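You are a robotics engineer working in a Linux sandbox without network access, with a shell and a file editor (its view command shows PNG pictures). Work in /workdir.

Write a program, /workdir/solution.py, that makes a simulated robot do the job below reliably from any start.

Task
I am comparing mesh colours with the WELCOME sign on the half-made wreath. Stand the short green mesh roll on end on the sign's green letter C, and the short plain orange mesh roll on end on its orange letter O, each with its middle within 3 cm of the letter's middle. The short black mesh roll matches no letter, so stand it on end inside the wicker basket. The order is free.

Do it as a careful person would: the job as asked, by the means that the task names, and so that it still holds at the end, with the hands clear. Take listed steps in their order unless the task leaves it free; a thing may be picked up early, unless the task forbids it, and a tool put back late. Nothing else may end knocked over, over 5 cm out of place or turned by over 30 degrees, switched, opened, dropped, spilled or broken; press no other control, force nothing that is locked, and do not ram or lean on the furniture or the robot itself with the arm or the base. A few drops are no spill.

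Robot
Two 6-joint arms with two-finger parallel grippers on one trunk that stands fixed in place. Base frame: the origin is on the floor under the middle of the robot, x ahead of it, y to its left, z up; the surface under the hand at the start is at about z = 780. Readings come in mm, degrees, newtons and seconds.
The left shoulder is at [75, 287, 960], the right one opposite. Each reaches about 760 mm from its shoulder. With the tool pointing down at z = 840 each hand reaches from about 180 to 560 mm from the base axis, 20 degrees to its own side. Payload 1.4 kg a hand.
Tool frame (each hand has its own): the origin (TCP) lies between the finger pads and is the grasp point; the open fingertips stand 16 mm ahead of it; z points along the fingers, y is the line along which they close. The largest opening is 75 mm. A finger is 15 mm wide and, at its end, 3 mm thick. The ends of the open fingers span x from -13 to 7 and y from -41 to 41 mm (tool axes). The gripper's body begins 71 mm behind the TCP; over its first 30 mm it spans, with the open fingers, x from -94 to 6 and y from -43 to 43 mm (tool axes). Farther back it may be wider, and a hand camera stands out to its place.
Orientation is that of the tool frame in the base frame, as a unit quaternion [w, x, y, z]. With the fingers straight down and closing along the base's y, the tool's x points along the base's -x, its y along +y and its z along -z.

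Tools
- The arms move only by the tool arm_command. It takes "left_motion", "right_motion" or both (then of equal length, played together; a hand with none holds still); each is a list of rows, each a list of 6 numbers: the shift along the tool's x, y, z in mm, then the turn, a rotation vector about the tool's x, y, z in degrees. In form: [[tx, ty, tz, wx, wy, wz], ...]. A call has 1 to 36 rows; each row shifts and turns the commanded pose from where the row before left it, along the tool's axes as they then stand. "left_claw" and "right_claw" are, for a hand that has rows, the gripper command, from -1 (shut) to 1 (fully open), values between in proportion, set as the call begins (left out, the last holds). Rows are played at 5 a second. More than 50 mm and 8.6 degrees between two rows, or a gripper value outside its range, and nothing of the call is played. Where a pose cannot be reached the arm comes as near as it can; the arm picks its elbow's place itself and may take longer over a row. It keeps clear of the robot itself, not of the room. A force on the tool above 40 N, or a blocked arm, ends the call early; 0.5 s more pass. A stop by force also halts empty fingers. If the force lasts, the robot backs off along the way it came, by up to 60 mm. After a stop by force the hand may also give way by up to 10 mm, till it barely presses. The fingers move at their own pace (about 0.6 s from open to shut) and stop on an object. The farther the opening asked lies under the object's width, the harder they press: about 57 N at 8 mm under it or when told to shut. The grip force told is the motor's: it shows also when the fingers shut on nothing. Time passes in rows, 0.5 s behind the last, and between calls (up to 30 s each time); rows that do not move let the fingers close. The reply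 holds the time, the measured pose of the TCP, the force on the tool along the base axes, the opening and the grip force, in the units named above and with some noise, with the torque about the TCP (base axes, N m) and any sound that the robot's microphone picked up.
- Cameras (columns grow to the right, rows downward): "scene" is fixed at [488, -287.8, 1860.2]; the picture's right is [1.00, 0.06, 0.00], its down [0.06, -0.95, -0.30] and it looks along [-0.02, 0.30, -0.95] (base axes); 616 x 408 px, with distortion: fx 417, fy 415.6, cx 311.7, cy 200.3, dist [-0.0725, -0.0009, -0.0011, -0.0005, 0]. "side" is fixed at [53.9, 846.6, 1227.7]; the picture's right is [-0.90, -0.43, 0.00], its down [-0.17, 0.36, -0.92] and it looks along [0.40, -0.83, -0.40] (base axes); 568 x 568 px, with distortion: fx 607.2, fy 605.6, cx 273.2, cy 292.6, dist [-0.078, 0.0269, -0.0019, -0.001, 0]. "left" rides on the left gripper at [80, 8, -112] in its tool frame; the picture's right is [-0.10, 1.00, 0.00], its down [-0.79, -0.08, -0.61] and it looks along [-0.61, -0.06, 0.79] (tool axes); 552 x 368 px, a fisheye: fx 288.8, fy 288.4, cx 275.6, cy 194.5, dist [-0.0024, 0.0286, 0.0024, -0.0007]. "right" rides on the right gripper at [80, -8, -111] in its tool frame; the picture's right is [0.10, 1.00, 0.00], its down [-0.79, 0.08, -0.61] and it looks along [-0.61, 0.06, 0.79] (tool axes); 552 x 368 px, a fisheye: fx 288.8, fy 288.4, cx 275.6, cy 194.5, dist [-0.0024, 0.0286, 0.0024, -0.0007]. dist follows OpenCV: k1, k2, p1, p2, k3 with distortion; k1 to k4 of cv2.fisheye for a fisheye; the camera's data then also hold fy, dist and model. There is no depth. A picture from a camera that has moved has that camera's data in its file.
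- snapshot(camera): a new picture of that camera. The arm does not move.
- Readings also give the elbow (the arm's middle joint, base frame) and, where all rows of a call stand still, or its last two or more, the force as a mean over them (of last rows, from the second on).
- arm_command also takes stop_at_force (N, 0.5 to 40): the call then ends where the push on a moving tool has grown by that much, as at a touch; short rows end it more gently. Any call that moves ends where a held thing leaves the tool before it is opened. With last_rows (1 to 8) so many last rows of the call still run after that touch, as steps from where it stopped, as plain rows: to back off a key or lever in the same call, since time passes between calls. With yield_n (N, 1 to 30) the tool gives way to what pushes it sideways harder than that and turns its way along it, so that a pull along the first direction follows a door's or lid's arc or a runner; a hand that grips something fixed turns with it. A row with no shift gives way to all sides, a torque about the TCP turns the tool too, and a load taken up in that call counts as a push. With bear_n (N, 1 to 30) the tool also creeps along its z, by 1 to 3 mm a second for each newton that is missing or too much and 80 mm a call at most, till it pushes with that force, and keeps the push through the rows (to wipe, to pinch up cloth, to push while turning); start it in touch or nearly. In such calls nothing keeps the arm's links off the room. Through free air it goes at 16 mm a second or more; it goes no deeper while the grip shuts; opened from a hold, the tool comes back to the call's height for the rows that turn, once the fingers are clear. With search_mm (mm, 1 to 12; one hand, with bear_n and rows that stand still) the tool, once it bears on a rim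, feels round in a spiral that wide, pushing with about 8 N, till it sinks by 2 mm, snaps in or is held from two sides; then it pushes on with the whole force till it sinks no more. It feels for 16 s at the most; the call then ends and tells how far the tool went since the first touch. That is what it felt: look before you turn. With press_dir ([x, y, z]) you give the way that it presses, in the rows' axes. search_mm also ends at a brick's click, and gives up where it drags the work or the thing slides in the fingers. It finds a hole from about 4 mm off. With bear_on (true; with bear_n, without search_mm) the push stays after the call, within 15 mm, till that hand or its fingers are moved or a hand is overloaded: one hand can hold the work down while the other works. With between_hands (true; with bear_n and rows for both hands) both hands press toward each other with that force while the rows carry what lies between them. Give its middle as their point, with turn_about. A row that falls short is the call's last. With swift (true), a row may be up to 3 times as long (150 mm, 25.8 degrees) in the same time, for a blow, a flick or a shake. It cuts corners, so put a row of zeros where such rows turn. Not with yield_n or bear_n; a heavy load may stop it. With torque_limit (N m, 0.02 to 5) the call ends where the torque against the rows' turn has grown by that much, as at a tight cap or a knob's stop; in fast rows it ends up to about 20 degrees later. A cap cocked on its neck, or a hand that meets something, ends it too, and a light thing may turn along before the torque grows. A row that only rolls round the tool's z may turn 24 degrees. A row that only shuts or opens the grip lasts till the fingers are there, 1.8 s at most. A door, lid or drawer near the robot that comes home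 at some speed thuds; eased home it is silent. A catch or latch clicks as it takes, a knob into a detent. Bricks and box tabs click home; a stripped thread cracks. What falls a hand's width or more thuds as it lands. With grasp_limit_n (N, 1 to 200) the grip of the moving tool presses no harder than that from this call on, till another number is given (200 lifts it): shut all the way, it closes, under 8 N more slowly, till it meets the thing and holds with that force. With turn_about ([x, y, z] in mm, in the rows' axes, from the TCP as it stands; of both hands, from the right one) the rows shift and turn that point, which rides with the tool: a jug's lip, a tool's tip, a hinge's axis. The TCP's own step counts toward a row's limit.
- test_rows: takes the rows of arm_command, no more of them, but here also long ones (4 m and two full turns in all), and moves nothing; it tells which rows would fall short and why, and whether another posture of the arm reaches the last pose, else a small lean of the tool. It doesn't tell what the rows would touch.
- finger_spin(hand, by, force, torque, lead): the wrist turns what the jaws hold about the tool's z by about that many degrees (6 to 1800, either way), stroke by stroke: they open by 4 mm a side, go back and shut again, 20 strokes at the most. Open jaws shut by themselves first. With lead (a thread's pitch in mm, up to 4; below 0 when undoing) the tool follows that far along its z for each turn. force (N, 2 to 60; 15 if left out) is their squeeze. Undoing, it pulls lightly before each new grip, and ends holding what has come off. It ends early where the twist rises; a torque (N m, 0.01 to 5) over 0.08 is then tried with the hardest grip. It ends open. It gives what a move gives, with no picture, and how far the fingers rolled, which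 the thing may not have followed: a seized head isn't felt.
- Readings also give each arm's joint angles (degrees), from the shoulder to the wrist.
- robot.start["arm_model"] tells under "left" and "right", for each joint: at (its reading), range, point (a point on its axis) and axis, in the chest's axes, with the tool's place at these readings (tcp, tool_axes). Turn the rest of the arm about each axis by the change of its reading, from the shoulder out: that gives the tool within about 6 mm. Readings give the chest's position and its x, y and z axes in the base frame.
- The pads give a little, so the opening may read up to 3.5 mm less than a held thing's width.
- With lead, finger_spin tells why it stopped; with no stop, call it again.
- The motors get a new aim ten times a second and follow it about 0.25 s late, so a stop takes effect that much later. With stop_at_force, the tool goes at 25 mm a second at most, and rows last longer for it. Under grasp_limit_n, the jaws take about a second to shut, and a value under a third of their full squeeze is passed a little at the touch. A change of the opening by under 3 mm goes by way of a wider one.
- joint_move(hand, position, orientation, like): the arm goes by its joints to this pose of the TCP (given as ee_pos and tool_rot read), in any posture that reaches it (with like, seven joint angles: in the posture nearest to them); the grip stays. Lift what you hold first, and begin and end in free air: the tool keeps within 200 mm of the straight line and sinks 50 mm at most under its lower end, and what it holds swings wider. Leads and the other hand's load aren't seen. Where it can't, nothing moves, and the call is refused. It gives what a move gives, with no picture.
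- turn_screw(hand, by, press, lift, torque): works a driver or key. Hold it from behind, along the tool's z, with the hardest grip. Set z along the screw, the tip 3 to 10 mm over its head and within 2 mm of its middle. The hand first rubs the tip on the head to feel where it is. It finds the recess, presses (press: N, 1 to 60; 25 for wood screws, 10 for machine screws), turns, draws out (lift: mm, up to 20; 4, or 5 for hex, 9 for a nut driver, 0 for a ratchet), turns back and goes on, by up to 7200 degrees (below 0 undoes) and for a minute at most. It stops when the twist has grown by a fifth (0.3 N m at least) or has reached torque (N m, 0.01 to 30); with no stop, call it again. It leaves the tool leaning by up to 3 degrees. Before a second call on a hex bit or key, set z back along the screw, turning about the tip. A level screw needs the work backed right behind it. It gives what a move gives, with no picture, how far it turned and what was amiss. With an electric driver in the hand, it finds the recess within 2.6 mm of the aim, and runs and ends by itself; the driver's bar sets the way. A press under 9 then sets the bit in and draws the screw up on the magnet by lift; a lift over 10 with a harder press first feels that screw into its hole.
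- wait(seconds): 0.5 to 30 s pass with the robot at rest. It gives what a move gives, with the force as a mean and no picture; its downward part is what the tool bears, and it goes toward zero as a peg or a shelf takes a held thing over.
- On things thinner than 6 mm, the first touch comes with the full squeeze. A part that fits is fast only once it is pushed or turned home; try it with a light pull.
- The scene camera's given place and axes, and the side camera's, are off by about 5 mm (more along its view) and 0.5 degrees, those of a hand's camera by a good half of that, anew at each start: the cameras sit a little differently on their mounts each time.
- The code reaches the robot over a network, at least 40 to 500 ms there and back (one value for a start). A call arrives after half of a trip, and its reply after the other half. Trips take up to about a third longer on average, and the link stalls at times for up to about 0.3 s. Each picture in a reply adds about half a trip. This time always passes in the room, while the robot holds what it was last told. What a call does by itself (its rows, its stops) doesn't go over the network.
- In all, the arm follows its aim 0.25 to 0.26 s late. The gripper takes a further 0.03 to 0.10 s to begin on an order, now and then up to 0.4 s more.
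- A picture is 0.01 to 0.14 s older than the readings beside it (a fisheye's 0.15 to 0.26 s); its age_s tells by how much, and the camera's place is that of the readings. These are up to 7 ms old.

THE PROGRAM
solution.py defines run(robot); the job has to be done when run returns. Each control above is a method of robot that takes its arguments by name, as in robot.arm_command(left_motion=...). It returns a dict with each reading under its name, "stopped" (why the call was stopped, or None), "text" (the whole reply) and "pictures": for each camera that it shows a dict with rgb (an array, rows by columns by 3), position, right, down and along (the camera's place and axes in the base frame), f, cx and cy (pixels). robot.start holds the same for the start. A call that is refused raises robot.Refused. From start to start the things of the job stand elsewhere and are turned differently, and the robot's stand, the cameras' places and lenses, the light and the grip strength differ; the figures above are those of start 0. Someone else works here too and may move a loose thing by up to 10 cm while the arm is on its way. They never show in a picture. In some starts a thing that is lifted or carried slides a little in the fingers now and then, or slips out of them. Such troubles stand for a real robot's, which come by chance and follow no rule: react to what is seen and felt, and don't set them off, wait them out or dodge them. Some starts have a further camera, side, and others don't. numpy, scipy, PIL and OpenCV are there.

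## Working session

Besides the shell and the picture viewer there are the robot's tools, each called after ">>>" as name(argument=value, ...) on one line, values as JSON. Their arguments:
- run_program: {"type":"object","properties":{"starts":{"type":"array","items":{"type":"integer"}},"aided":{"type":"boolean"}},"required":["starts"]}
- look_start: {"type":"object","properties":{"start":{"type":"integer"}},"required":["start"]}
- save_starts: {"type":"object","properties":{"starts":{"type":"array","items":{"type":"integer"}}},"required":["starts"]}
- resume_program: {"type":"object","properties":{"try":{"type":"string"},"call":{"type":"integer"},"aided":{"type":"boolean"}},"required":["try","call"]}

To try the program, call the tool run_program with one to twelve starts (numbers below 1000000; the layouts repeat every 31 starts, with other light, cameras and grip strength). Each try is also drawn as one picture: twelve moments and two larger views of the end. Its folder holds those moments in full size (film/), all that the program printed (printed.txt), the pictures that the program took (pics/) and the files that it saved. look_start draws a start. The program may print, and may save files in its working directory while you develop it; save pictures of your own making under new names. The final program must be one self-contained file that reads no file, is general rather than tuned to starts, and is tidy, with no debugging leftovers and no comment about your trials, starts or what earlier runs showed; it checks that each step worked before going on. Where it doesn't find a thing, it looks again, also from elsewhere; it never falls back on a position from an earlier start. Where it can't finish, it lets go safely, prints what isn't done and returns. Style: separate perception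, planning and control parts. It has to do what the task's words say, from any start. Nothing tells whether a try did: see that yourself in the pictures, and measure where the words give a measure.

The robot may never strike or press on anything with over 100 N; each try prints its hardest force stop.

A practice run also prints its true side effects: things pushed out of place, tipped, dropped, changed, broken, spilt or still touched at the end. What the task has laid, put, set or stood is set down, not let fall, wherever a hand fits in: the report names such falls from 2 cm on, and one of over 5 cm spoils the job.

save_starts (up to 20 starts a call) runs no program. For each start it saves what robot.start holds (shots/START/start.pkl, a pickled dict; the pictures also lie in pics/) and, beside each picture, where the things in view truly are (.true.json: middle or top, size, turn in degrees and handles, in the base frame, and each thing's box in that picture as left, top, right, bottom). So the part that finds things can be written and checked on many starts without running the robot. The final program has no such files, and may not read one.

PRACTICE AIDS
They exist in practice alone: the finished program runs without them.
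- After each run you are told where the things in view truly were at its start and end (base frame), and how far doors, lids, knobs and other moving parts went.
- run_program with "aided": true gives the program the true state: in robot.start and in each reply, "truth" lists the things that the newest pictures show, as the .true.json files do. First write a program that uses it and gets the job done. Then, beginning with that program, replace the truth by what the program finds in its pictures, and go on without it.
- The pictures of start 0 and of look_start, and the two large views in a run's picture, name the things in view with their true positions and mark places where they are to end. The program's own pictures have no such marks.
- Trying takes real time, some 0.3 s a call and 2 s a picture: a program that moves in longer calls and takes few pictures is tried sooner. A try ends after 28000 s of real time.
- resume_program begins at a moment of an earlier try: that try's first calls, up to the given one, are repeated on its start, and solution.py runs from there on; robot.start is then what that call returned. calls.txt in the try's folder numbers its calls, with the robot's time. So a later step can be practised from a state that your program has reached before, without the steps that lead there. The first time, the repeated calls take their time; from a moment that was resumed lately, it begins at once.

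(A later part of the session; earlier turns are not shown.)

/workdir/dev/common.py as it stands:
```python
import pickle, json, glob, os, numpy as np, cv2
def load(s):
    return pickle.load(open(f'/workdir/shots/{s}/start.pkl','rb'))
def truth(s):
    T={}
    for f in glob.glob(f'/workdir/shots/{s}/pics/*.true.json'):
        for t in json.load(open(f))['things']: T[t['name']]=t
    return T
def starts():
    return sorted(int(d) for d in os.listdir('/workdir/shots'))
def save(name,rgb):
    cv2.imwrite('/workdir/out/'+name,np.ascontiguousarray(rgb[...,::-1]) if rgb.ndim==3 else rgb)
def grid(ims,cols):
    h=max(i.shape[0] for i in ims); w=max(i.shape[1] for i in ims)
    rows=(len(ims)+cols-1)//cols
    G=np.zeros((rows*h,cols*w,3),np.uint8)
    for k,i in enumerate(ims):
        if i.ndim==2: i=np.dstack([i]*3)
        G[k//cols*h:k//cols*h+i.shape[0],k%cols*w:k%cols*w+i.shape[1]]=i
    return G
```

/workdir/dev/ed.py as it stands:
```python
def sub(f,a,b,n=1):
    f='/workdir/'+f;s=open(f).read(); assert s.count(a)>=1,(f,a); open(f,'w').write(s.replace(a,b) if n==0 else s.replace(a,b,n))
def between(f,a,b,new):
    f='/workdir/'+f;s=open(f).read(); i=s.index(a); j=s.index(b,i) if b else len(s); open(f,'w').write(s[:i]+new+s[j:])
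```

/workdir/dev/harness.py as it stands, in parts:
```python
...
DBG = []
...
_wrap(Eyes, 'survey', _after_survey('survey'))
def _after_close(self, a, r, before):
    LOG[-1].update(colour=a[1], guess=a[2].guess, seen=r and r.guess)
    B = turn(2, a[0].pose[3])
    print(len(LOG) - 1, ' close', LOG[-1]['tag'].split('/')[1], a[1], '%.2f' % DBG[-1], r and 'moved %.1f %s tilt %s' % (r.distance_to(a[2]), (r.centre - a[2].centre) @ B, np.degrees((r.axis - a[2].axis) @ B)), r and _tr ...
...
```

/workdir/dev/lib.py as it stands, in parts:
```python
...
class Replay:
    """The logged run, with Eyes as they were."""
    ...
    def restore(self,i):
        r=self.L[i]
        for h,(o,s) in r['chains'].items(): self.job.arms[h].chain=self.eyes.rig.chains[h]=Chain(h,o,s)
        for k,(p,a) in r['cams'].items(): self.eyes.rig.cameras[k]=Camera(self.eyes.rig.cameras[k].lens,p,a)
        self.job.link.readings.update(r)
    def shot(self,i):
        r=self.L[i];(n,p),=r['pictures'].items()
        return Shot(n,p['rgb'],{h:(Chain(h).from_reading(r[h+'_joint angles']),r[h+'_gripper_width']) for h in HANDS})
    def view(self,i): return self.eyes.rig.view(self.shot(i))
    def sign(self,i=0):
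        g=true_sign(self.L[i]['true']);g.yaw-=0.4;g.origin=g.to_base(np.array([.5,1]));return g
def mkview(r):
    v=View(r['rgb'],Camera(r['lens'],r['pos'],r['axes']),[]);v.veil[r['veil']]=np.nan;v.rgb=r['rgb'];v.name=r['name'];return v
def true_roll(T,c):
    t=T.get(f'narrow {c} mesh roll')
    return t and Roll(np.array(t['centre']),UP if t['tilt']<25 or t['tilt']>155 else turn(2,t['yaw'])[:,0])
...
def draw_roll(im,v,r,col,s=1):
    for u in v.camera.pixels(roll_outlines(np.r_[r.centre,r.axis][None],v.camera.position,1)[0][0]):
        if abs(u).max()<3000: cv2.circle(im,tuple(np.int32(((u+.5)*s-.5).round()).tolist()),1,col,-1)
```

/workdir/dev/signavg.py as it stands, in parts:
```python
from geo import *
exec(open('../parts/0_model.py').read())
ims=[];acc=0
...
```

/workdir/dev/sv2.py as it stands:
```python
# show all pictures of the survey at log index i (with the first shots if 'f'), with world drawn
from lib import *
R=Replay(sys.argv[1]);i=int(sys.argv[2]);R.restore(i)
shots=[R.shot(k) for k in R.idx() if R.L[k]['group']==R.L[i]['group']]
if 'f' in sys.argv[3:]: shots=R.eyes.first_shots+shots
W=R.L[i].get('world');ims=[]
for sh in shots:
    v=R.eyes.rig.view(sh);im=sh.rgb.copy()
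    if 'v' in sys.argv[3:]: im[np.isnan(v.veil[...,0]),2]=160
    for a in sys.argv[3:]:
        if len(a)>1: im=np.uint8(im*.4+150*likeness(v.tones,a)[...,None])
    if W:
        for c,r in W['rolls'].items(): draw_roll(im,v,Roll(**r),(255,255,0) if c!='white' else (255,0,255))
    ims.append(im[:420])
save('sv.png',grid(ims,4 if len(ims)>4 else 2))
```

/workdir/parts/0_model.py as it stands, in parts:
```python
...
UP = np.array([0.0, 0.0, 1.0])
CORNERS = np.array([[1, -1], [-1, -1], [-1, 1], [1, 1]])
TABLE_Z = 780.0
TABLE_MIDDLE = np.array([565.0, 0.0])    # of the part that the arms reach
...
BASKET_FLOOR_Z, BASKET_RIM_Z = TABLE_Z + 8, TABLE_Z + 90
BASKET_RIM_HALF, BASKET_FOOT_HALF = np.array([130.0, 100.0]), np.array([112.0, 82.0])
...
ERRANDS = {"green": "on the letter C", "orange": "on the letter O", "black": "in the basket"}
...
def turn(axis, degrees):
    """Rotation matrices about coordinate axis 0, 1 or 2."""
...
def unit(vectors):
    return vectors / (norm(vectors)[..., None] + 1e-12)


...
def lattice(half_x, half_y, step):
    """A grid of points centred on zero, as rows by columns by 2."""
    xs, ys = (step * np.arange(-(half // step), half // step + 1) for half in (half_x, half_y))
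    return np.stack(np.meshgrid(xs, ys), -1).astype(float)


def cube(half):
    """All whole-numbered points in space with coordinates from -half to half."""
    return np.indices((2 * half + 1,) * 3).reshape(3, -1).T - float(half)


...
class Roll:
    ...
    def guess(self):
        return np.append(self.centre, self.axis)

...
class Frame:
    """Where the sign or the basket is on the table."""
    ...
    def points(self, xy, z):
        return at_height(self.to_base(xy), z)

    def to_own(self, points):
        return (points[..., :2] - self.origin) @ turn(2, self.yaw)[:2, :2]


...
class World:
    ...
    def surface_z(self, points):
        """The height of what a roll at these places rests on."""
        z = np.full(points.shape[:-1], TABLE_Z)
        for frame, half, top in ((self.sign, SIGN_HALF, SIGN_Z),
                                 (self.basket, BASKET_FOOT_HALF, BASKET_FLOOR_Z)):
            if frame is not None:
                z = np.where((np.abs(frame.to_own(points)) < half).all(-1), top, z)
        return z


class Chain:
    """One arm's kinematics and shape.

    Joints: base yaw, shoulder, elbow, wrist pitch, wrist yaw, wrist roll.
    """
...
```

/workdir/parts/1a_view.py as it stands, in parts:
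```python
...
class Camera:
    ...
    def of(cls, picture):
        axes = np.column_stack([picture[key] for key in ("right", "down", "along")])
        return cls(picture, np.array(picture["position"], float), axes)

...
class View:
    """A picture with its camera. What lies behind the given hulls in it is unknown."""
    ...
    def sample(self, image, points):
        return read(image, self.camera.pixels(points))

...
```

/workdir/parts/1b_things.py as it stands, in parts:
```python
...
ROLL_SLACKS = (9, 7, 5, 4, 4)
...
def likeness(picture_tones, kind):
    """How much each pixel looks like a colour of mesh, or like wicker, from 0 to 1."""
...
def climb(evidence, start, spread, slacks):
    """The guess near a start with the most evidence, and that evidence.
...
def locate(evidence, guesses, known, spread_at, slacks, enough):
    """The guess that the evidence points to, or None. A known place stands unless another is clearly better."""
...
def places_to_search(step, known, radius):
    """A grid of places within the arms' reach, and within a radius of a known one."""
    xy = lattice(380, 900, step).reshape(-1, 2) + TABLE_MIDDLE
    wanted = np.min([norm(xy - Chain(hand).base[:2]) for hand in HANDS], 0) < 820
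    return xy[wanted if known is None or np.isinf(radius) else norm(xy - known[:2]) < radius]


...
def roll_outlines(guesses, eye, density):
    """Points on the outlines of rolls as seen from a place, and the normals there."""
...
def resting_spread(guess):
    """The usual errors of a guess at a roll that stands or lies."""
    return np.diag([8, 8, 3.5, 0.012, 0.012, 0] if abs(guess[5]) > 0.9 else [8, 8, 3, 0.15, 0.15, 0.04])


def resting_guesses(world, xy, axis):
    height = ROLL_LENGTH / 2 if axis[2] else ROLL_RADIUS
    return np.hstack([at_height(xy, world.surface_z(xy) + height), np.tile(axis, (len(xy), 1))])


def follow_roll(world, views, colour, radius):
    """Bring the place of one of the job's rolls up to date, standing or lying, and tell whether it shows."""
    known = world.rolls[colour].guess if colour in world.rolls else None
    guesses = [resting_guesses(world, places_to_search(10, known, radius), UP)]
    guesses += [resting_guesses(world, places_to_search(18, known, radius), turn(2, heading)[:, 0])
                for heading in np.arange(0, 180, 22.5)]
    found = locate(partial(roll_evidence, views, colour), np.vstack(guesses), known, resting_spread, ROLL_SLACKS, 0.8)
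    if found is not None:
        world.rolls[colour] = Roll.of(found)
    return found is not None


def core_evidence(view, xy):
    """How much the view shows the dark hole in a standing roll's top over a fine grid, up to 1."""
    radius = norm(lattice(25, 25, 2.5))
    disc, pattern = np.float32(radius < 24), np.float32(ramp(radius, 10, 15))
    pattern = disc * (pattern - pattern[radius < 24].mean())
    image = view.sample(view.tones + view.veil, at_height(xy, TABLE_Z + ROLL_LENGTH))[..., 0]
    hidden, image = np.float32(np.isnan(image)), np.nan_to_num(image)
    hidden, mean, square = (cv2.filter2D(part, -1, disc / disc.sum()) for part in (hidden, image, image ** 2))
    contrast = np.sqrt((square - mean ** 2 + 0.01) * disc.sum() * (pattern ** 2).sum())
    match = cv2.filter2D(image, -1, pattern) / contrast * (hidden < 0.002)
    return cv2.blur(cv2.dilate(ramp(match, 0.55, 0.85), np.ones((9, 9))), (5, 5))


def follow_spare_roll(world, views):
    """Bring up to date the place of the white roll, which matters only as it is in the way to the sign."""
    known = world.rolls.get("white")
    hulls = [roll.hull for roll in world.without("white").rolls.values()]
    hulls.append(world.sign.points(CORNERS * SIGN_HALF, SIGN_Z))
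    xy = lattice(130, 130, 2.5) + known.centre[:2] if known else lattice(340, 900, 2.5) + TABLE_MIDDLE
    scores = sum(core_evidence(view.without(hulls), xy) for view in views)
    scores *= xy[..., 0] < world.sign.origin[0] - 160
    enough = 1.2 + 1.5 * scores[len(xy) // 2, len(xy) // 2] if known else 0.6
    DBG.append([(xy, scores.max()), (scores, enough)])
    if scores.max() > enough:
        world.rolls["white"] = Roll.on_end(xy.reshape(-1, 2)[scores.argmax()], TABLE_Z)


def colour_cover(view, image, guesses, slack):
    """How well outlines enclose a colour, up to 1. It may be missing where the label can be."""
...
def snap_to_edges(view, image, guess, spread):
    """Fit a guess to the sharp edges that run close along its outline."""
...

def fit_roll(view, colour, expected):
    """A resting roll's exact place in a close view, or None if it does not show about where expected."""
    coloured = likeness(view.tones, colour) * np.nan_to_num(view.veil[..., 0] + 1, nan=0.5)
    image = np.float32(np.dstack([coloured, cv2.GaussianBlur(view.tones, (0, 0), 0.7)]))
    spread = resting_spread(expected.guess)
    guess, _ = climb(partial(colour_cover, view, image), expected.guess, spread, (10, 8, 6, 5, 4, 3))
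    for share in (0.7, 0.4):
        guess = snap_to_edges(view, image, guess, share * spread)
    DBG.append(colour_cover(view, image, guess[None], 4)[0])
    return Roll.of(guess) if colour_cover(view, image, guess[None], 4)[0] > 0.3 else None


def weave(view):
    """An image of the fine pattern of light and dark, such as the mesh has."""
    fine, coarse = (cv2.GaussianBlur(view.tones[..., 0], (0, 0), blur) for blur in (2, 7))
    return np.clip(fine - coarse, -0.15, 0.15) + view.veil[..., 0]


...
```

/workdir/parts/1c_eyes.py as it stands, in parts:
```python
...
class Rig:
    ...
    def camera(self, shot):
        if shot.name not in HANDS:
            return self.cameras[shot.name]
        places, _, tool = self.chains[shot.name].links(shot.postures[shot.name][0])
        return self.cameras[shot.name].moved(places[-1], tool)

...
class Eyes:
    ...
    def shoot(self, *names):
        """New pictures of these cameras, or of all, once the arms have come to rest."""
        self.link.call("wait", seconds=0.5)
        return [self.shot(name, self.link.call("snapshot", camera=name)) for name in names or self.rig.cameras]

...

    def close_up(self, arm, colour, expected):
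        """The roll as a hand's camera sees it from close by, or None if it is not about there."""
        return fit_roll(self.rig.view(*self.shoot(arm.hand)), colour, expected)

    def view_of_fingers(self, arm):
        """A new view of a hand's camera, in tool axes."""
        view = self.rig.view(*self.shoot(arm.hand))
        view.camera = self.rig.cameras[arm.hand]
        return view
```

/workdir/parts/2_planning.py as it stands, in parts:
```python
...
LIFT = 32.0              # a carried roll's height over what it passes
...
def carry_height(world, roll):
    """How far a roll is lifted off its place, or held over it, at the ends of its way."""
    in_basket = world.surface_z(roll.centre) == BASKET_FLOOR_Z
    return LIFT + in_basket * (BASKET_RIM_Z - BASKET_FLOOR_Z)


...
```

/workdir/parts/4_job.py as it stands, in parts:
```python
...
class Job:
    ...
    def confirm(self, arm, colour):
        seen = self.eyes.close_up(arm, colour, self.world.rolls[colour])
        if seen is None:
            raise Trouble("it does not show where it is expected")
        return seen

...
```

View /workdir/out/cv.png

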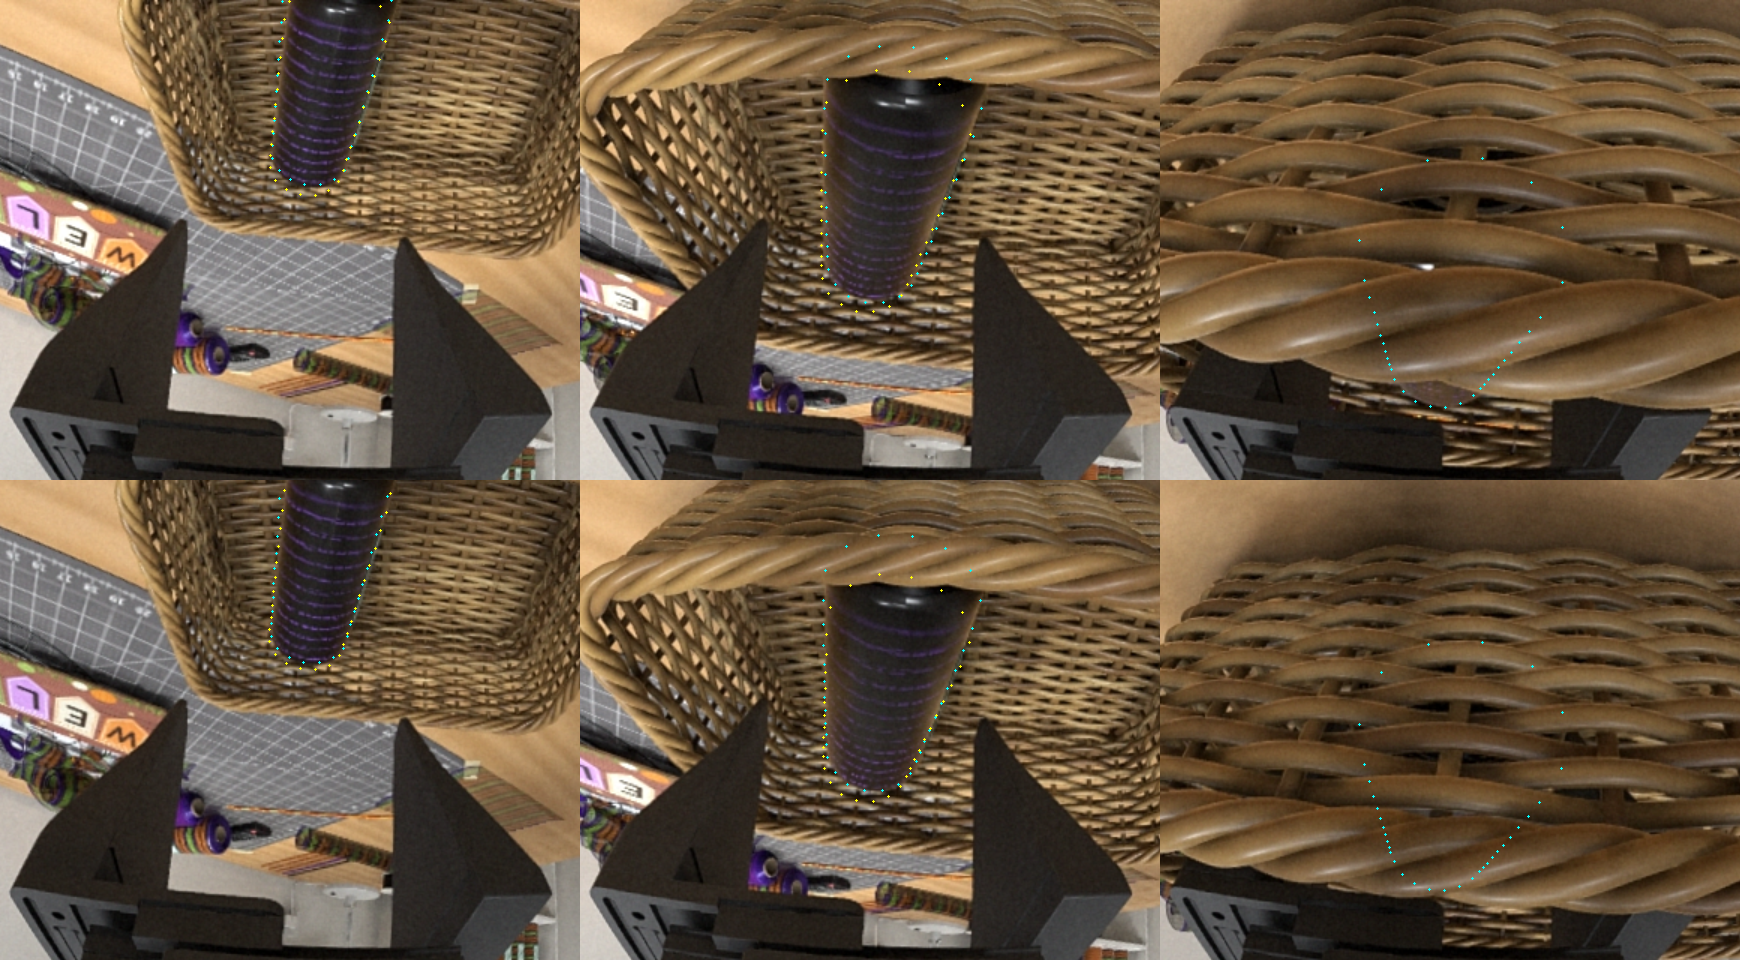

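```bash
cd /workdir/dev && python3 sv2.py 018_start226 184 && cp ../out/sv.png ../out/sv_a.png && python3 sv2.py 018_start226 184 black && python3 -c "
import cv2,numpy as np
a=cv2.imread('/workdir/out/sv_a.png');b=cv2.imread('/workdir/out/sv.png');print(a.shape);cv2.imwrite('/workdir/out/sv_b.png',cv2.resize(np.hstack([a,b]),None,fx=.8,fy=.8))"
```

```text
(840, 1232, 3)
```

View /workdir/out/sv_b.png

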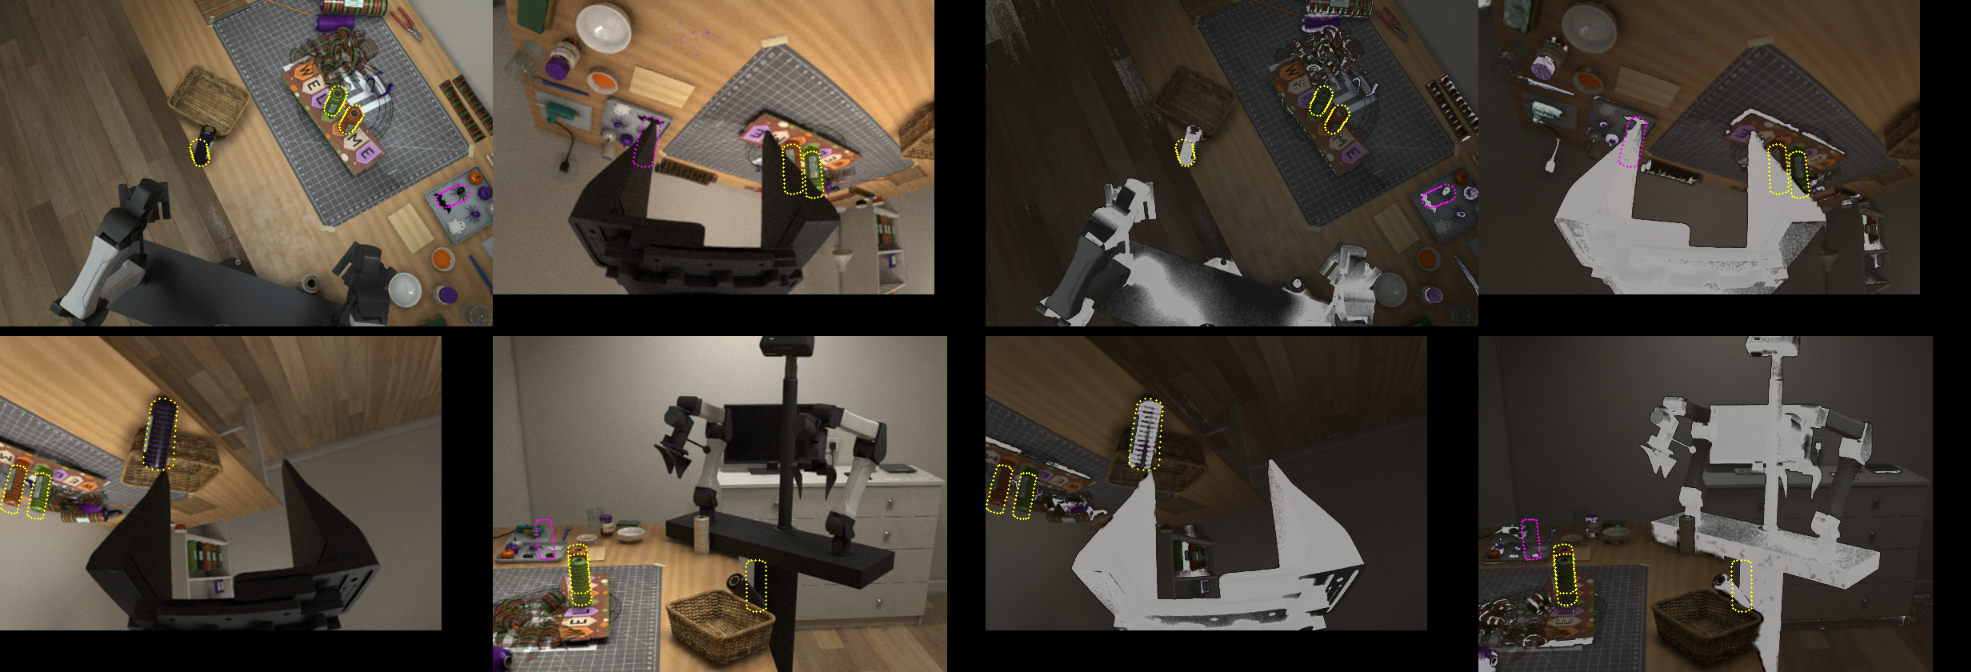

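```bash
cd /workdir && rm -rf parts_v2 && cp -r parts parts_v2 && cd dev && cat t_white.py mkfirst.py mkdata.py && cat > t_lean.py <<'E'
from lib import *
R=Replay('018_start226');i=184;R.restore(i)
idx=[k for k in R.idx() if 170<k<=184];print(idx,R.L[i]['true']['narrow black mesh roll'])
for views in ([R.view(k) for k in idx],[R.view(k) for k in idx[:4]],[R.view(k) for k in idx if R.shot(k).name!='side']):
    ev=partial(roll_evidence,views,'black')
    for c in ['black','green','orange']:
        ev=partial(roll_evidence,views,c)
        g=Roll(**R.L[i]['world']['rolls'][c]).guess
        print(c,ev(g[None],4))
        for sp in ([15,15,10,.35,.35,.35],[20,20,12,.5,.5,.5]):
            f,s=climb(ev,g,np.diag(sp),(12,10,9,7,5,4,4));print('   ',f[:3],np.degrees(np.arccos(abs(unit(f[3:])[2]))),s)
E
python3 t_lean.py
```

```text
from lib import *
from multiprocessing import Pool
cv2.setNumThreads(1)
F=pickle.load(open('/workdir/out/first.pkl','rb'))
def one(k):
    f=F[k];o=f['run'][4:]
    tw=true_roll(f['true'],'white').centre
    for sel in [lambda r:r['tag'] in('first','look_round'),lambda r:r['tag'] in('first','look_round') and r['name']!='side',lambda r:r['name'] in HANDS or r['tag']=='look_round']:
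        w=f['world'];W=World(Frame(**w['sign']),Frame(**w['basket']),{c:Roll(**r) for c,r in w['rolls'].items() if c!='white'})
        follow_spare_roll(W,[mkview(r) for r in f['views'] if sel(r)])
        xy,S=DBG[-1][0][0],DBG[-1][1][0];d=norm(xy-tw[:2])
        o+='   true %4.1f false %4.1f %4d %4d'%(S[d<25].max(),S[d>40].max(),*xy[d>40][S[d>40].argmax()])
    return o+' %s'%(W.rolls['white'].centre-tw if 'white' in W.rolls else None)
print('\n'.join(Pool(2).map(one,range(len(F)))))
from lib import *
out=[]
for d in sorted(sum([glob.glob('/workdir/runs/'+a) for a in sys.argv[1:]],[])):
    R=Replay(os.path.basename(d));i=next(i for i,r in enumerate(R.L) if 'world' in r);R.restore(i)
    def raw(sh,tag):
        v=R.eyes.rig.view(sh); lens={k:x for k,x in v.camera.lens.items() if k!='rgb'}
        return dict(name=sh.name,rgb=sh.rgb,lens=lens,pos=v.camera.position,axes=v.camera.axes,veil=np.isnan(v.veil),tag=tag)
    V=[raw(s,'first') for s in R.eyes.first_shots]+[raw(R.shot(k),R.L[k]['tag']) for k in R.idx() if k<=i]
    out.append(dict(run=R.run,views=V,world=R.L[i]['world'],true=R.L[i]['true']))
pickle.dump(out,open('/workdir/out/first.pkl','wb'));print(len(out),[(v['tag'],v['name']) for v in V])
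from lib import *
# surveys/glances and close-ups of logged runs, as plain data
S,C=[],[]
for d in sorted(sum([glob.glob('/workdir/runs/'+a) for a in sys.argv[1:]],[])):
    if not os.path.exists(d+'/log.pkl'): continue
    R=Replay(os.path.basename(d)); groups={}
    def raw(i):
        R.restore(i); sh=R.shot(i); v=R.view(i); lens={k:x for k,x in v.camera.lens.items() if k!='rgb'}
        return dict(name=sh.name,rgb=sh.rgb,lens=lens,pos=v.camera.position,axes=v.camera.axes,veil=np.isnan(v.veil),
                    pose=R.job.arms[sh.name].pose if sh.name in HANDS else None)
    for i in R.idx('look_round')+R.idx('glance'): groups.setdefault(R.L[i]['group'],[]).append(i)
    for _,g in sorted(groups.items()):
        S.append(dict(run=R.run,i=g[-1],tag=R.L[g[0]]['tag'],views=[raw(i) for i in g],true=R.L[g[-1]]['true'],world=next((x['world_before'] for x in R.L[g[-1]:] if 'world_before' in x),None),sign0=next(x['world_before']['sign'] for x in R.L if 'world_before' in x)))
    for k,i in enumerate(R.idx('confirm')):
        C.append(dict(run=R.run,i=i,tag=R.L[i]['tag'],view=raw(i),true=R.L[i]['true'],colour=R.L[i]['colour'],guess=R.L[i]['guess']))
pickle.dump(S,open('/workdir/out/surveys2.pkl','wb'));pickle.dump(C,open('/workdir/out/close2.pkl','wb'));print(len(S),len(C))
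[174, 175, 176, 177, 181, 182, 183, 184] {'name': 'narrow black mesh roll', 'centre': [527.0, 259.0, 851.0], 'size': [55.0, 55.0, 140.0], 'yaw': -24.0, 'tilt': 41, 'foot_top_z': [777.0, 925.0]}
black [ 3.1]
    [ 524.2  266.1  844.3] 38.03586345599002 3.898226439952618
    [ 524.5  266.1  846.4] 39.60003683422266 3.8786339683900275
green [ 5.]
    [ 812.6 -118.4  873.5] 1.979343945085755 6.640261898148237
    [ 812.3 -118.5  873.4] 1.8444593526225728 6.621643263676825
orange [ 2.1]
    [ 758.3 -189.8  870.5] 2.104181520503839 4.794198530271091
    [ 760.8 -188.3  864.9] 1.8024842102374379 4.3694933114614125
black [ 1.5]
    [ 522.8  263.   848. ] 40.55227200598499 2.0390398259370954
    [ 523.7  262.9  847. ] 39.90568238167629 2.0648484321139224
green [ 2.8]
    [ 811.7 -119.3  873.5] 2.6805043748381427 3.5099549425201118
    [ 811.4 -119.5  873.4] 2.4745471392741796 3.519056553799083
orange [ 1.2]
    [ 757.4 -191.   871.3] 2.931689211342699 2.8409467732790503
    [ 757.2 -191.   871. ] 2.9585691004424395 2.8349358616904357
black [ 2.7]
    [ 513.7  265.2  853. ] 25.40794397255412 3.4560601302826197
    [ 513.2  265.3  853.9] 24.04550764915493 3.248680255854568
green [ 3.3]
    [ 814.1 -119.   863.1] 3.145646479657404 4.618970573963344
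    [ 813.6 -119.   863.6] 3.6457567400898543 4.607016259752289
orange [ 2.1]
    [ 763.3 -189.   859.7] 2.336695001976693 4.374007529251225
    [ 769.2 -190.7  860.3] 2.515348496983276 3.6468877019615853
```

```bash
cd /workdir/dev && python3 mkfirst.py '016_*' '017_*' '018_*' 2>&1 | cut -c1-100 && cat > t_lean2.py <<'E'
from lib import *
from multiprocessing import Pool
cv2.setNumThreads(1)
F=pickle.load(open('/workdir/out/first.pkl','rb'))
def one(k):
    f=F[k];o=f['run'][4:]
    lr=[r for r in f['views'] if r['tag']=='look_round']
    for V in ([r for r in f['views'] if r['tag'] in('first','look_round')],[r for r in lr[:len(lr)//2] if r['name']!='side']):
        views=[mkview(r) for r in V];o+=' |'
        for c in ERRANDS:
            ev=partial(roll_evidence,views,c);g=Roll(**f['world']['rolls'][c]).guess
            g,s0=climb(ev,g,resting_spread(g),ROLL_SLACKS)
            b,s=climb(ev,g,np.diag([15,15,10,.35,.35,.35]),(12,10)+ROLL_SLACKS)
            o+=' %.1f x%.2f %2.0f'%(s0,s/s0,np.degrees(np.arccos(abs(unit(b[3:])[2]))))
    return o
print('\n'.join(Pool(2).map(one,range(len(F)))))
E
python3 t_lean2.py
```

```text
29 [('first', 'left'), ('first', 'right'), ('calibrate', 'scene'), ('calibrate', 'side'), ('calibrat
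start200 | 6.1 x1.00  1 6.5 x1.00  1 5.7 x1.01  3 | 2.8 x1.00  1 2.7 x1.00  2 2.2 x0.98  6
start201 | 5.2 x0.99  0 5.7 x0.99  0 4.0 x1.00  1 | 2.7 x1.00  1 2.6 x0.93 16 2.3 x1.00  4
start202 | 7.1 x1.00  1 6.1 x0.99  1 3.4 x1.00  4 | 2.9 x0.99  1 2.6 x0.99  2 2.3 x0.90  5
start203 | 6.7 x1.00  1 4.8 x0.98  1 5.4 x1.00  1 | 3.1 x0.99  1 1.4 x1.15 14 2.2 x0.99  7
start204 | 5.9 x1.00  2 3.9 x0.99  5 4.4 x0.98  1 | 3.1 x0.99  1 2.1 x0.97  6 2.3 x1.01  6
start205 | 4.7 x1.00  1 3.8 x0.99  0 4.0 x0.99  1 | 1.7 x0.90  6 1.4 x1.13 13 2.2 x0.99  2
start206 | 6.5 x1.00  1 4.5 x0.98  3 4.1 x1.00  3 | 3.0 x0.99  1 2.5 x1.00  3 2.7 x1.02  7
start207 | 5.5 x1.00  1 5.6 x1.00  1 4.9 x1.00  1 | 2.5 x1.01  1 2.1 x1.09 11 2.2 x0.99  2
start208 | 6.7 x1.00  1 5.0 x1.00  2 3.7 x0.94  1 | 2.9 x1.00  2 1.7 x0.97  6 2.1 x1.11 15
start209 | 7.1 x0.98  1 6.3 x1.00  2 4.9 x0.99  1 | 2.5 x1.00  5 2.5 x0.95  3 2.0 x1.11 11
start210 | 4.0 x1.00  2 3.3 x0.99  0 2.7 x0.92  6 | 1.6 x1.07  9 1.3 x1.28 17 2.0 x1.03  6
start211 | 5.5 x1.00  2 5.7 x1.00  1 3.8 x1.00  1 | 2.7 x0.98  1 2.6 x0.98  0 1.9 x1.03 14
start212 | 7.3 x1.00  2 6.2 x0.99  1 5.8 x1.01  1 | 3.3 x0.96  1 2.6 x0.99  2 2.6 x1.00  1
start213 | 7.8 x1.00  0 8.2 x1.00  1 5.0 x0.88  8 | 3.2 x1.00  3 3.1 x0.99  1 1.9 x1.07 15
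start214 | 7.6 x0.99  3 7.2 x0.99  1 5.9 x1.00 11 | 4.1 x1.00  0 3.5 x1.00  1 2.9 x0.99  2
start215 | 7.0 x1.00  1 9.6 x1.00  0 6.1 x0.99  1 | 3.1 x1.00  2 3.9 x1.00  1 2.7 x1.00  2
start216 | 9.3 x1.00  1 6.8 x1.00  1 6.9 x1.00  0 | 3.5 x0.99  1 3.6 x1.00  1 2.8 x1.00  0
start217 | 8.3 x1.00  0 7.5 x1.00  1 6.4 x1.00  2 | 4.0 x1.00  1 2.6 x1.02  7 2.8 x0.99  2
start218 | 6.8 x1.00  1 7.9 x1.00  1 6.3 x1.00  2 | 3.5 x1.00  1 3.5 x0.98  1 3.0 x1.01  5
start219 | 8.8 x1.00  1 7.1 x0.98  2 7.1 x0.99  4 | 3.8 x1.00  1 3.2 x1.01  2 3.1 x1.01  5
start221 | 9.5 x0.99  2 7.3 x1.00  3 6.7 x0.99  5 | 4.0 x1.00  2 3.8 x1.00  2 3.0 x1.04  9
start222 | 8.3 x1.00  1 6.3 x1.00  0 5.7 x0.98  2 | 4.0 x1.00  1 3.3 x1.00  1 2.4 x0.98  3
start223 | 8.3 x1.00  1 6.1 x0.99  2 5.7 x1.02  3 | 4.0 x1.00  1 2.6 x0.98  3 3.0 x0.99  6
start224 | 11.5 x1.00  1 9.5 x1.00  2 8.4 x1.00  2 | 4.1 x0.99  1 3.4 x0.99  1 3.6 x1.00  2
start225 | 9.8 x1.00  0 8.1 x0.99  2 8.4 x1.00  1 | 3.7 x1.00  1 3.1 x0.98  1 3.2 x1.00  1
start226 | 9.4 x1.00  3 8.8 x1.00  2 6.3 x1.00  2 | 3.4 x1.00  3 3.5 x1.00  2 2.3 x1.00  1
start227 | 8.9 x1.00  1 7.9 x1.00  1 7.4 x1.00  2 | 3.5 x1.00  2 2.0 x0.99  1 3.0 x1.00  2
start228 | 7.5 x1.00  2 7.8 x1.00  1 5.0 x1.10 12 | 3.3 x1.00  1 3.6 x1.02  2 1.9 x1.20 13
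start229 | 11.3 x1.00  1 8.1 x1.00  1 7.1 x1.00  1 | 3.7 x1.00  1 2.6 x0.98  3 2.8 x0.99  3
```

```bash
cd /workdir/dev && cat > e1.py <<'E'
from ed import *
# leaning rolls
between('parts/1b_things.py','def follow_roll(','def core_evidence','''def allow_for_lean(evidence, guess):
    """The guess, or a clearly better one of a roll that leans on something."""
    leaning, score = climb(evidence, guess, np.diag([15, 15, 10, 0.35, 0.35, 0.35]), (12, 10, *ROLL_SLACKS))
    differs = abs(unit(leaning[3:]) @ unit(guess[3:])) < np.cos(np.radians(22))
    return leaning if differs and score > 1.15 * evidence(guess[None], ROLL_SLACKS[-1])[0] else guess


def follow_roll(world, views, colour, radius):
    """Bring the place of one of the job's rolls up to date, standing or lying, and tell whether it shows."""
    known = world.rolls[colour].guess if colour in world.rolls else None
    guesses = [resting_guesses(world, places_to_search(10, known, radius), UP)]
    guesses += [resting_guesses(world, places_to_search(18, known, radius), turn(2, heading)[:, 0])
                for heading in np.arange(0, 180, 22.5)]
    evidence = partial(roll_evidence, views, colour)
    found = locate(evidence, np.vstack(guesses), known, resting_spread, ROLL_SLACKS, 0.8)
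    if found is not None and found is not known:
        world.rolls[colour] = Roll.of(allow_for_lean(evidence, found))
    return found is not None


''')
sub('parts/1b_things.py','lattice(340, 900, 2.5) + TABLE_MIDDLE','lattice(410, 900, 2.5) + TABLE_MIDDLE')
sub('parts/1b_things.py','scores *= xy[..., 0] < world.sign.origin[0] - 160','scores *= world.sign.to_own(xy)[..., 1] < -160')
E
python3 e1.py; python3 t_white.py
```

```text
start200   true  2.6 false  0.4  272 -652   true  2.6 false  0.4  272 -652   true  3.6 false  0.4  272 -652 [ 3.  -2.5  0. ]
start201   true  3.0 false  0.3  327 -370   true  2.1 false  0.3  327 -370   true  3.0 false  0.3  327 -370 [-9.  5.  0.]
start202   true  3.7 false  0.3  627 -495   true  2.7 false  0.3  642 -352   true  4.5 false  0.8  677 -412 [-1.  0.  0.]
start203   true  3.4 false  0.5  272 -787   true  2.4 false  0.5  272 -787   true  3.4 false  0.5  272 -787 [ 5.  7.  0.]
start204   true  2.0 false  0.3  632 -382   true  1.0 false  0.3  155  227   true  2.0 false  0.3  632 -382 [-7.5  9.   0. ]
start205   true  0.3 false  0.9  470  615   true  0.0 false  0.9  470  615   true  1.3 false  0.9  470  615 [-5.   0.5  0. ]
start206   true  0.8 false  0.7  297 -462   true  0.6 false  0.7  297 -462   true  0.8 false  0.7  297 -462 [-10.5 -12.5   0. ]
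start207   true  2.0 false  0.4  650 -357   true  1.2 false  0.4  650 -357   true  2.7 false  0.5  650 -365 [-3.5 -5.   0. ]
start208   true  1.7 false  0.4  632 -412   true  0.7 false  0.4  155  242   true  2.4 false  0.9  657 -380 [-7.   2.5  0. ]
start209   true  3.7 false  0.8  482 -172   true  3.0 false  0.3  370  345   true  4.7 false  0.8  482 -172 [-15.   -1.5   0. ]
start210   true  1.0 false  1.0  467  592   true  1.0 false  1.0  467  592   true  1.1 false  1.0  467  592 [-17.5  -7.    0. ]
start211   true  2.6 false  0.5  610   -5   true  1.7 false  0.1  302  -42   true  4.3 false  0.5  610   -5 [ 0. -3.  0.]
start212   true  4.1 false  1.0  430  740   true  4.1 false  1.0  430  740   true  4.6 false  1.0  430  740 [-9.5  5.   0. ]
start213   true  5.7 false  1.0  455  790   true  5.7 false  1.0  455  790   true  5.8 false  1.0  455  790 [-2.5  0.5  0. ]
start214   true  3.4 false  1.9  457  732   true  3.4 false  1.9  457  732   true  3.4 false  1.9  457  732 [ 2.5 -5.5  0. ]
start215   true  5.9 false  0.4  640  432   true  5.9 false  0.4  640  432   true  6.9 false  0.7  675 -155 [ 2.5 -2.   0. ]
start216   true  5.0 false  0.7  880  557   true  5.0 false  0.7  880  557   true  5.9 false  0.7  880  557 [-1.5  2.   0. ]
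start217   true  4.3 false  1.0  442  760   true  4.3 false  1.0  442  760   true  4.3 false  1.0  442  760 [-7.5 -3.   0. ]
start218   true  1.5 false  1.0  455  707   true  1.5 false  1.0  455  707   true  2.5 false  1.0  455  707 [-7.5  3.5  0. ]
start219   true  2.0 false  0.7  450  802   true  2.0 false  0.7  450  802   true  3.0 false  0.7  450  802 [ 5.  0.  0.]
start221   true  4.9 false  0.9  430  797   true  4.9 false  0.9  430  797   true  5.9 false  0.9  430  797 [-4.  -7.5  0. ]
start222   true  3.9 false  0.9  432  780   true  3.9 false  0.9  432  780   true  4.8 false  0.9  432  780 [ 2.5  3.5  0. ]
start223   true  4.0 false  1.0  442  760   true  4.0 false  1.0  442  760   true  4.0 false  1.0  442  760 [-7.5 -2.5  0. ]
start224   true  5.0 false  1.0  447  777   true  4.0 false  1.0  447  777   true  6.7 false  1.0  447  777 [ 0.  -0.5  0. ]
start225   true  3.6 false  1.0  442  762   true  1.8 false  1.0  442  762   true  4.6 false  1.0  442  762 [-2.5  3.5  0. ]
start226   true  3.8 false  1.0  430 -312   true  3.6 false  0.5  702    0   true  4.8 false  1.0  430 -312 [ 3.5 -1.   0. ]
start227   true  4.7 false  1.0  465  707   true  2.8 false  1.0  465  707   true  5.7 false  1.0  465  707 [ 7.5  2.   0. ]
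start228   true  3.0 false  2.0  377 -172   true  3.0 false  0.6  615   60   true  4.0 false  2.0  377 -172 [-2.5 -3.   0. ]
start229   true  6.3 false  0.8  440  800   true  4.3 false  0.8  440  800   true  7.9 false  0.8  440  800 [-7.5  6.5  0. ]
```

```bash
cd /workdir/dev && cat common.py | head -30; cat > t_w2.py <<'E'
from lib import *
import json
P={}
for d in glob.glob('/workdir/shots/*'):
    s=int(os.path.basename(d));T={}
    for f in glob.glob(d+'/pics/*.true.json'):
        j=json.load(open(f));j=j if isinstance(j,list) else j.get('things',j)
        for t in j: T[t['name']]=t
    if 'narrow white mesh roll' in T: P.setdefault(s%31,[]).append(T['narrow white mesh roll']['centre'][:2])
for k in sorted(P): print(k,np.int32(P[k]).tolist())
F=pickle.load(open('/workdir/out/first.pkl','rb'))
for f in F:
    if f['run'][-3:] in('205','206','210'): print(f['run'],true_roll(f['true'],'white').centre)
E
python3 t_w2.py
```

```text
import pickle, json, glob, os, numpy as np, cv2
def load(s):
    return pickle.load(open(f'/workdir/shots/{s}/start.pkl','rb'))
def truth(s):
    T={}
    for f in glob.glob(f'/workdir/shots/{s}/pics/*.true.json'):
        for t in json.load(open(f))['things']: T[t['name']]=t
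    return T
def starts():
    return sorted(int(d) for d in os.listdir('/workdir/shots'))
def save(name,rgb):
    cv2.imwrite('/workdir/out/'+name,np.ascontiguousarray(rgb[...,::-1]) if rgb.ndim==3 else rgb)
def grid(ims,cols):
    h=max(i.shape[0] for i in ims); w=max(i.shape[1] for i in ims)
    rows=(len(ims)+cols-1)//cols
    G=np.zeros((rows*h,cols*w,3),np.uint8)
    for k,i in enumerate(ims):
        if i.ndim==2: i=np.dstack([i]*3)
        G[k//cols*h:k//cols*h+i.shape[0],k%cols*w:k%cols*w+i.shape[1]]=i
    return G
0 [[385, -487], [385, -487], [385, -487]]
1 [[435, -496], [435, -496], [435, -496], [435, -496]]
2 [[385, -370], [385, -370], [385, -370], [385, -370]]
3 [[238, -238]]
4 [[324, -300], [324, -300], [324, -300], [324, -300]]
5 [[335, -401], [335, -401], [335, -401]]
6 [[385, -505], [385, -505], [385, -505]]
7 [[385, -407], [385, -407], [385, -407], [385, -407]]
8 [[385, -451], [385, -451], [385, -451], [385, -451]]
9 [[194, -209], [194, -209], [194, -209]]
10 [[435, -662], [435, -662]]
11 [[385, -122], [385, -122], [385, -122]]
12 [[385, -359], [385, -359], [385, -359]]
13 [[385, -300], [385, -300], [385, -300]]
14 [[332, -350], [332, -350], [332, -350]]
15 [[354, -400], [354, -400], [354, -400]]
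16 [[381, -550], [381, -550], [381, -550]]
17 [[385, -542], [385, -542]]
18 [[385, -514], [385, -514], [385, -514]]
19 [[385, -703]]
20 [[313, -500], [313, -500], [313, -500]]
21 [[386, -550], [386, -550], [386, -550]]
22 [[367, -550], [367, -550], [367, -550]]
23 [[335, -296], [335, -296], [335, -296]]
24 [[385, -808]]
25 [[385, -432], [385, -432], [385, -432]]
26 [[367, -450], [367, -450], [367, -450]]
27 [[385, -258], [385, -258], [385, -258]]
28 [[385, -402], [385, -402], [385, -402]]
29 [[435, -208], [435, -208], [435, -208]]
30 [[414, -197], [414, -197], [414, -197]]
016_start205 [ 385. -703.  850.]
016_start206 [ 313. -500.  850.]
016_start210 [ 385. -808.  850.]
```

```bash
cd /workdir/dev && cat > e2.py <<'E'
from ed import *
between('parts/1b_things.py','def fit_roll(','def weave','''def walls_between(basket, eye, point):
    """Hulls that cover those walls of the basket which part an eye from a point in it."""
    foot, rim = basket.points(CORNERS * BASKET_FOOT_HALF, TABLE_Z), basket.points(CORNERS * BASKET_RIM_HALF, BASKET_RIM_Z)
    hulls = []
    for i in range(4):
        across = unit(np.cross(rim[i] - foot[i], foot[i - 1] - foot[i]))
        if ((eye - foot[i]) @ across) * ((point - foot[i]) @ across) < 0:
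            nodes = np.linspace(np.linspace(foot[i], foot[i - 1], 13), np.linspace(rim[i], rim[i - 1], 13), 5)
            hulls += [node + 18 * unit(cube(1)) for node in nodes.reshape(-1, 3)]
    return hulls


def fit_roll(view, colour, expected, screens):
    """A resting roll's exact place in a close view, or None if it does not show about where expected.

    A roll that is mostly behind the screens (hulls) is taken to be as expected.
    """
    coloured = likeness(view.tones, colour) * np.nan_to_num(view.veil[..., 0] + 1, nan=0.5)
    screened = View(view.rgb, view.camera, screens).veil
    if np.isnan(view.sample(screened, roll_outlines(expected.guess[None], view.camera.position, 1)[0])).mean() > 0.6:
        return expected
    image = np.float32(np.dstack([coloured, cv2.GaussianBlur(view.tones, (0, 0), 0.7)]) + screened)
    spread = resting_spread(expected.guess)
    guess, _ = climb(partial(colour_cover, view, image), expected.guess, spread, (10, 8, 6, 5, 4, 3))
    for share in (0.7, 0.4):
        guess = snap_to_edges(view, image, guess, share * spread)
    DBG.append(colour_cover(view, image, guess[None], 4)[0])
    return Roll.of(guess) if colour_cover(view, image, guess[None], 4)[0] > 0.3 else None


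''')
between('parts/1c_eyes.py','    def close_up(','    def view_of_fingers','''    def close_up(self, arm, colour, world):
        """A roll as a hand's camera sees it from close by, or None if it is not about where it was."""
        view, roll = self.rig.view(*self.shoot(arm.hand)), world.rolls[colour]
        screens = walls_between(world.basket, view.camera.position, roll.centre) if world.in_basket(roll) else []
        return fit_roll(view, colour, roll, screens)

''')
sub('parts/0_model.py','''        return z


class Chain''','''        return z

    def in_basket(self, roll):
        return self.surface_z(roll.centre) == BASKET_FLOOR_Z


class Chain''')
sub('parts/2_planning.py','''    in_basket = world.surface_z(roll.centre) == BASKET_FLOOR_Z
    return LIFT + in_basket * (''','''    return LIFT + world.in_basket(roll) * (''')
sub('parts/4_job.py','self.eyes.close_up(arm, colour, self.world.rolls[colour])','self.eyes.close_up(arm, colour, self.world)')
sub('dev/harness.py','''def _after_close(self, a, r, before):
''','''def _after_close(self, a, r, before):
    a = (a[0], a[1], a[2].rolls[a[1]]); DBG.insert(0, 9)
''')
E
python3 e2.py; cat > t_scr.py <<'E'
from lib import *
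R=Replay(sys.argv[1]);ims=[]
for i in map(int,sys.argv[2:]):
    R.restore(i);v=R.view(i);r=R.L[i];w=next(x['world'] for x in R.L[i::-1] if 'world' in x)
    e=Roll(**w['rolls']['black']) if 'black' in w['rolls'] else Roll.of(r['guess'])
    scr=walls_between(Frame(**w['basket']),v.camera.position,e.centre)
    DBG.clear();s=fit_roll(v,'black',e,scr)
    im=v.rgb.copy();im[np.isnan(View(v.rgb,v.camera,scr).veil[...,0]),2]=150
    im=cv2.resize(im,None,fx=1.5,fy=1.5);draw_roll(im,v,e,(0,255,255),1.5)
    if s: draw_roll(im,v,s,(255,255,0),1.5)
    print(i,DBG,s and s.centre-true_roll(r['true'],'black').centre)
    ims.append(im[:480,120:700])
save('cv.png',grid(ims,3))
E
python3 t_scr.py 018_start227 134 137 141 106 109 201
```

```text
134 [np.float64(0.6513349833245136)] [ 20.3   7.    0.6]
137 [np.float64(0.6551833587161011)] [ 18.4   3.8   1.3]
141 [] [ 9.5  0.8  1.3]
106 [np.float64(0.7021800441141562)] [ 17.3   5.3   0.8]
109 [np.float64(0.5493479842633824)] [ 12.3   2.7   1.6]
201 [] [ 10.    0.2   2.9]
```

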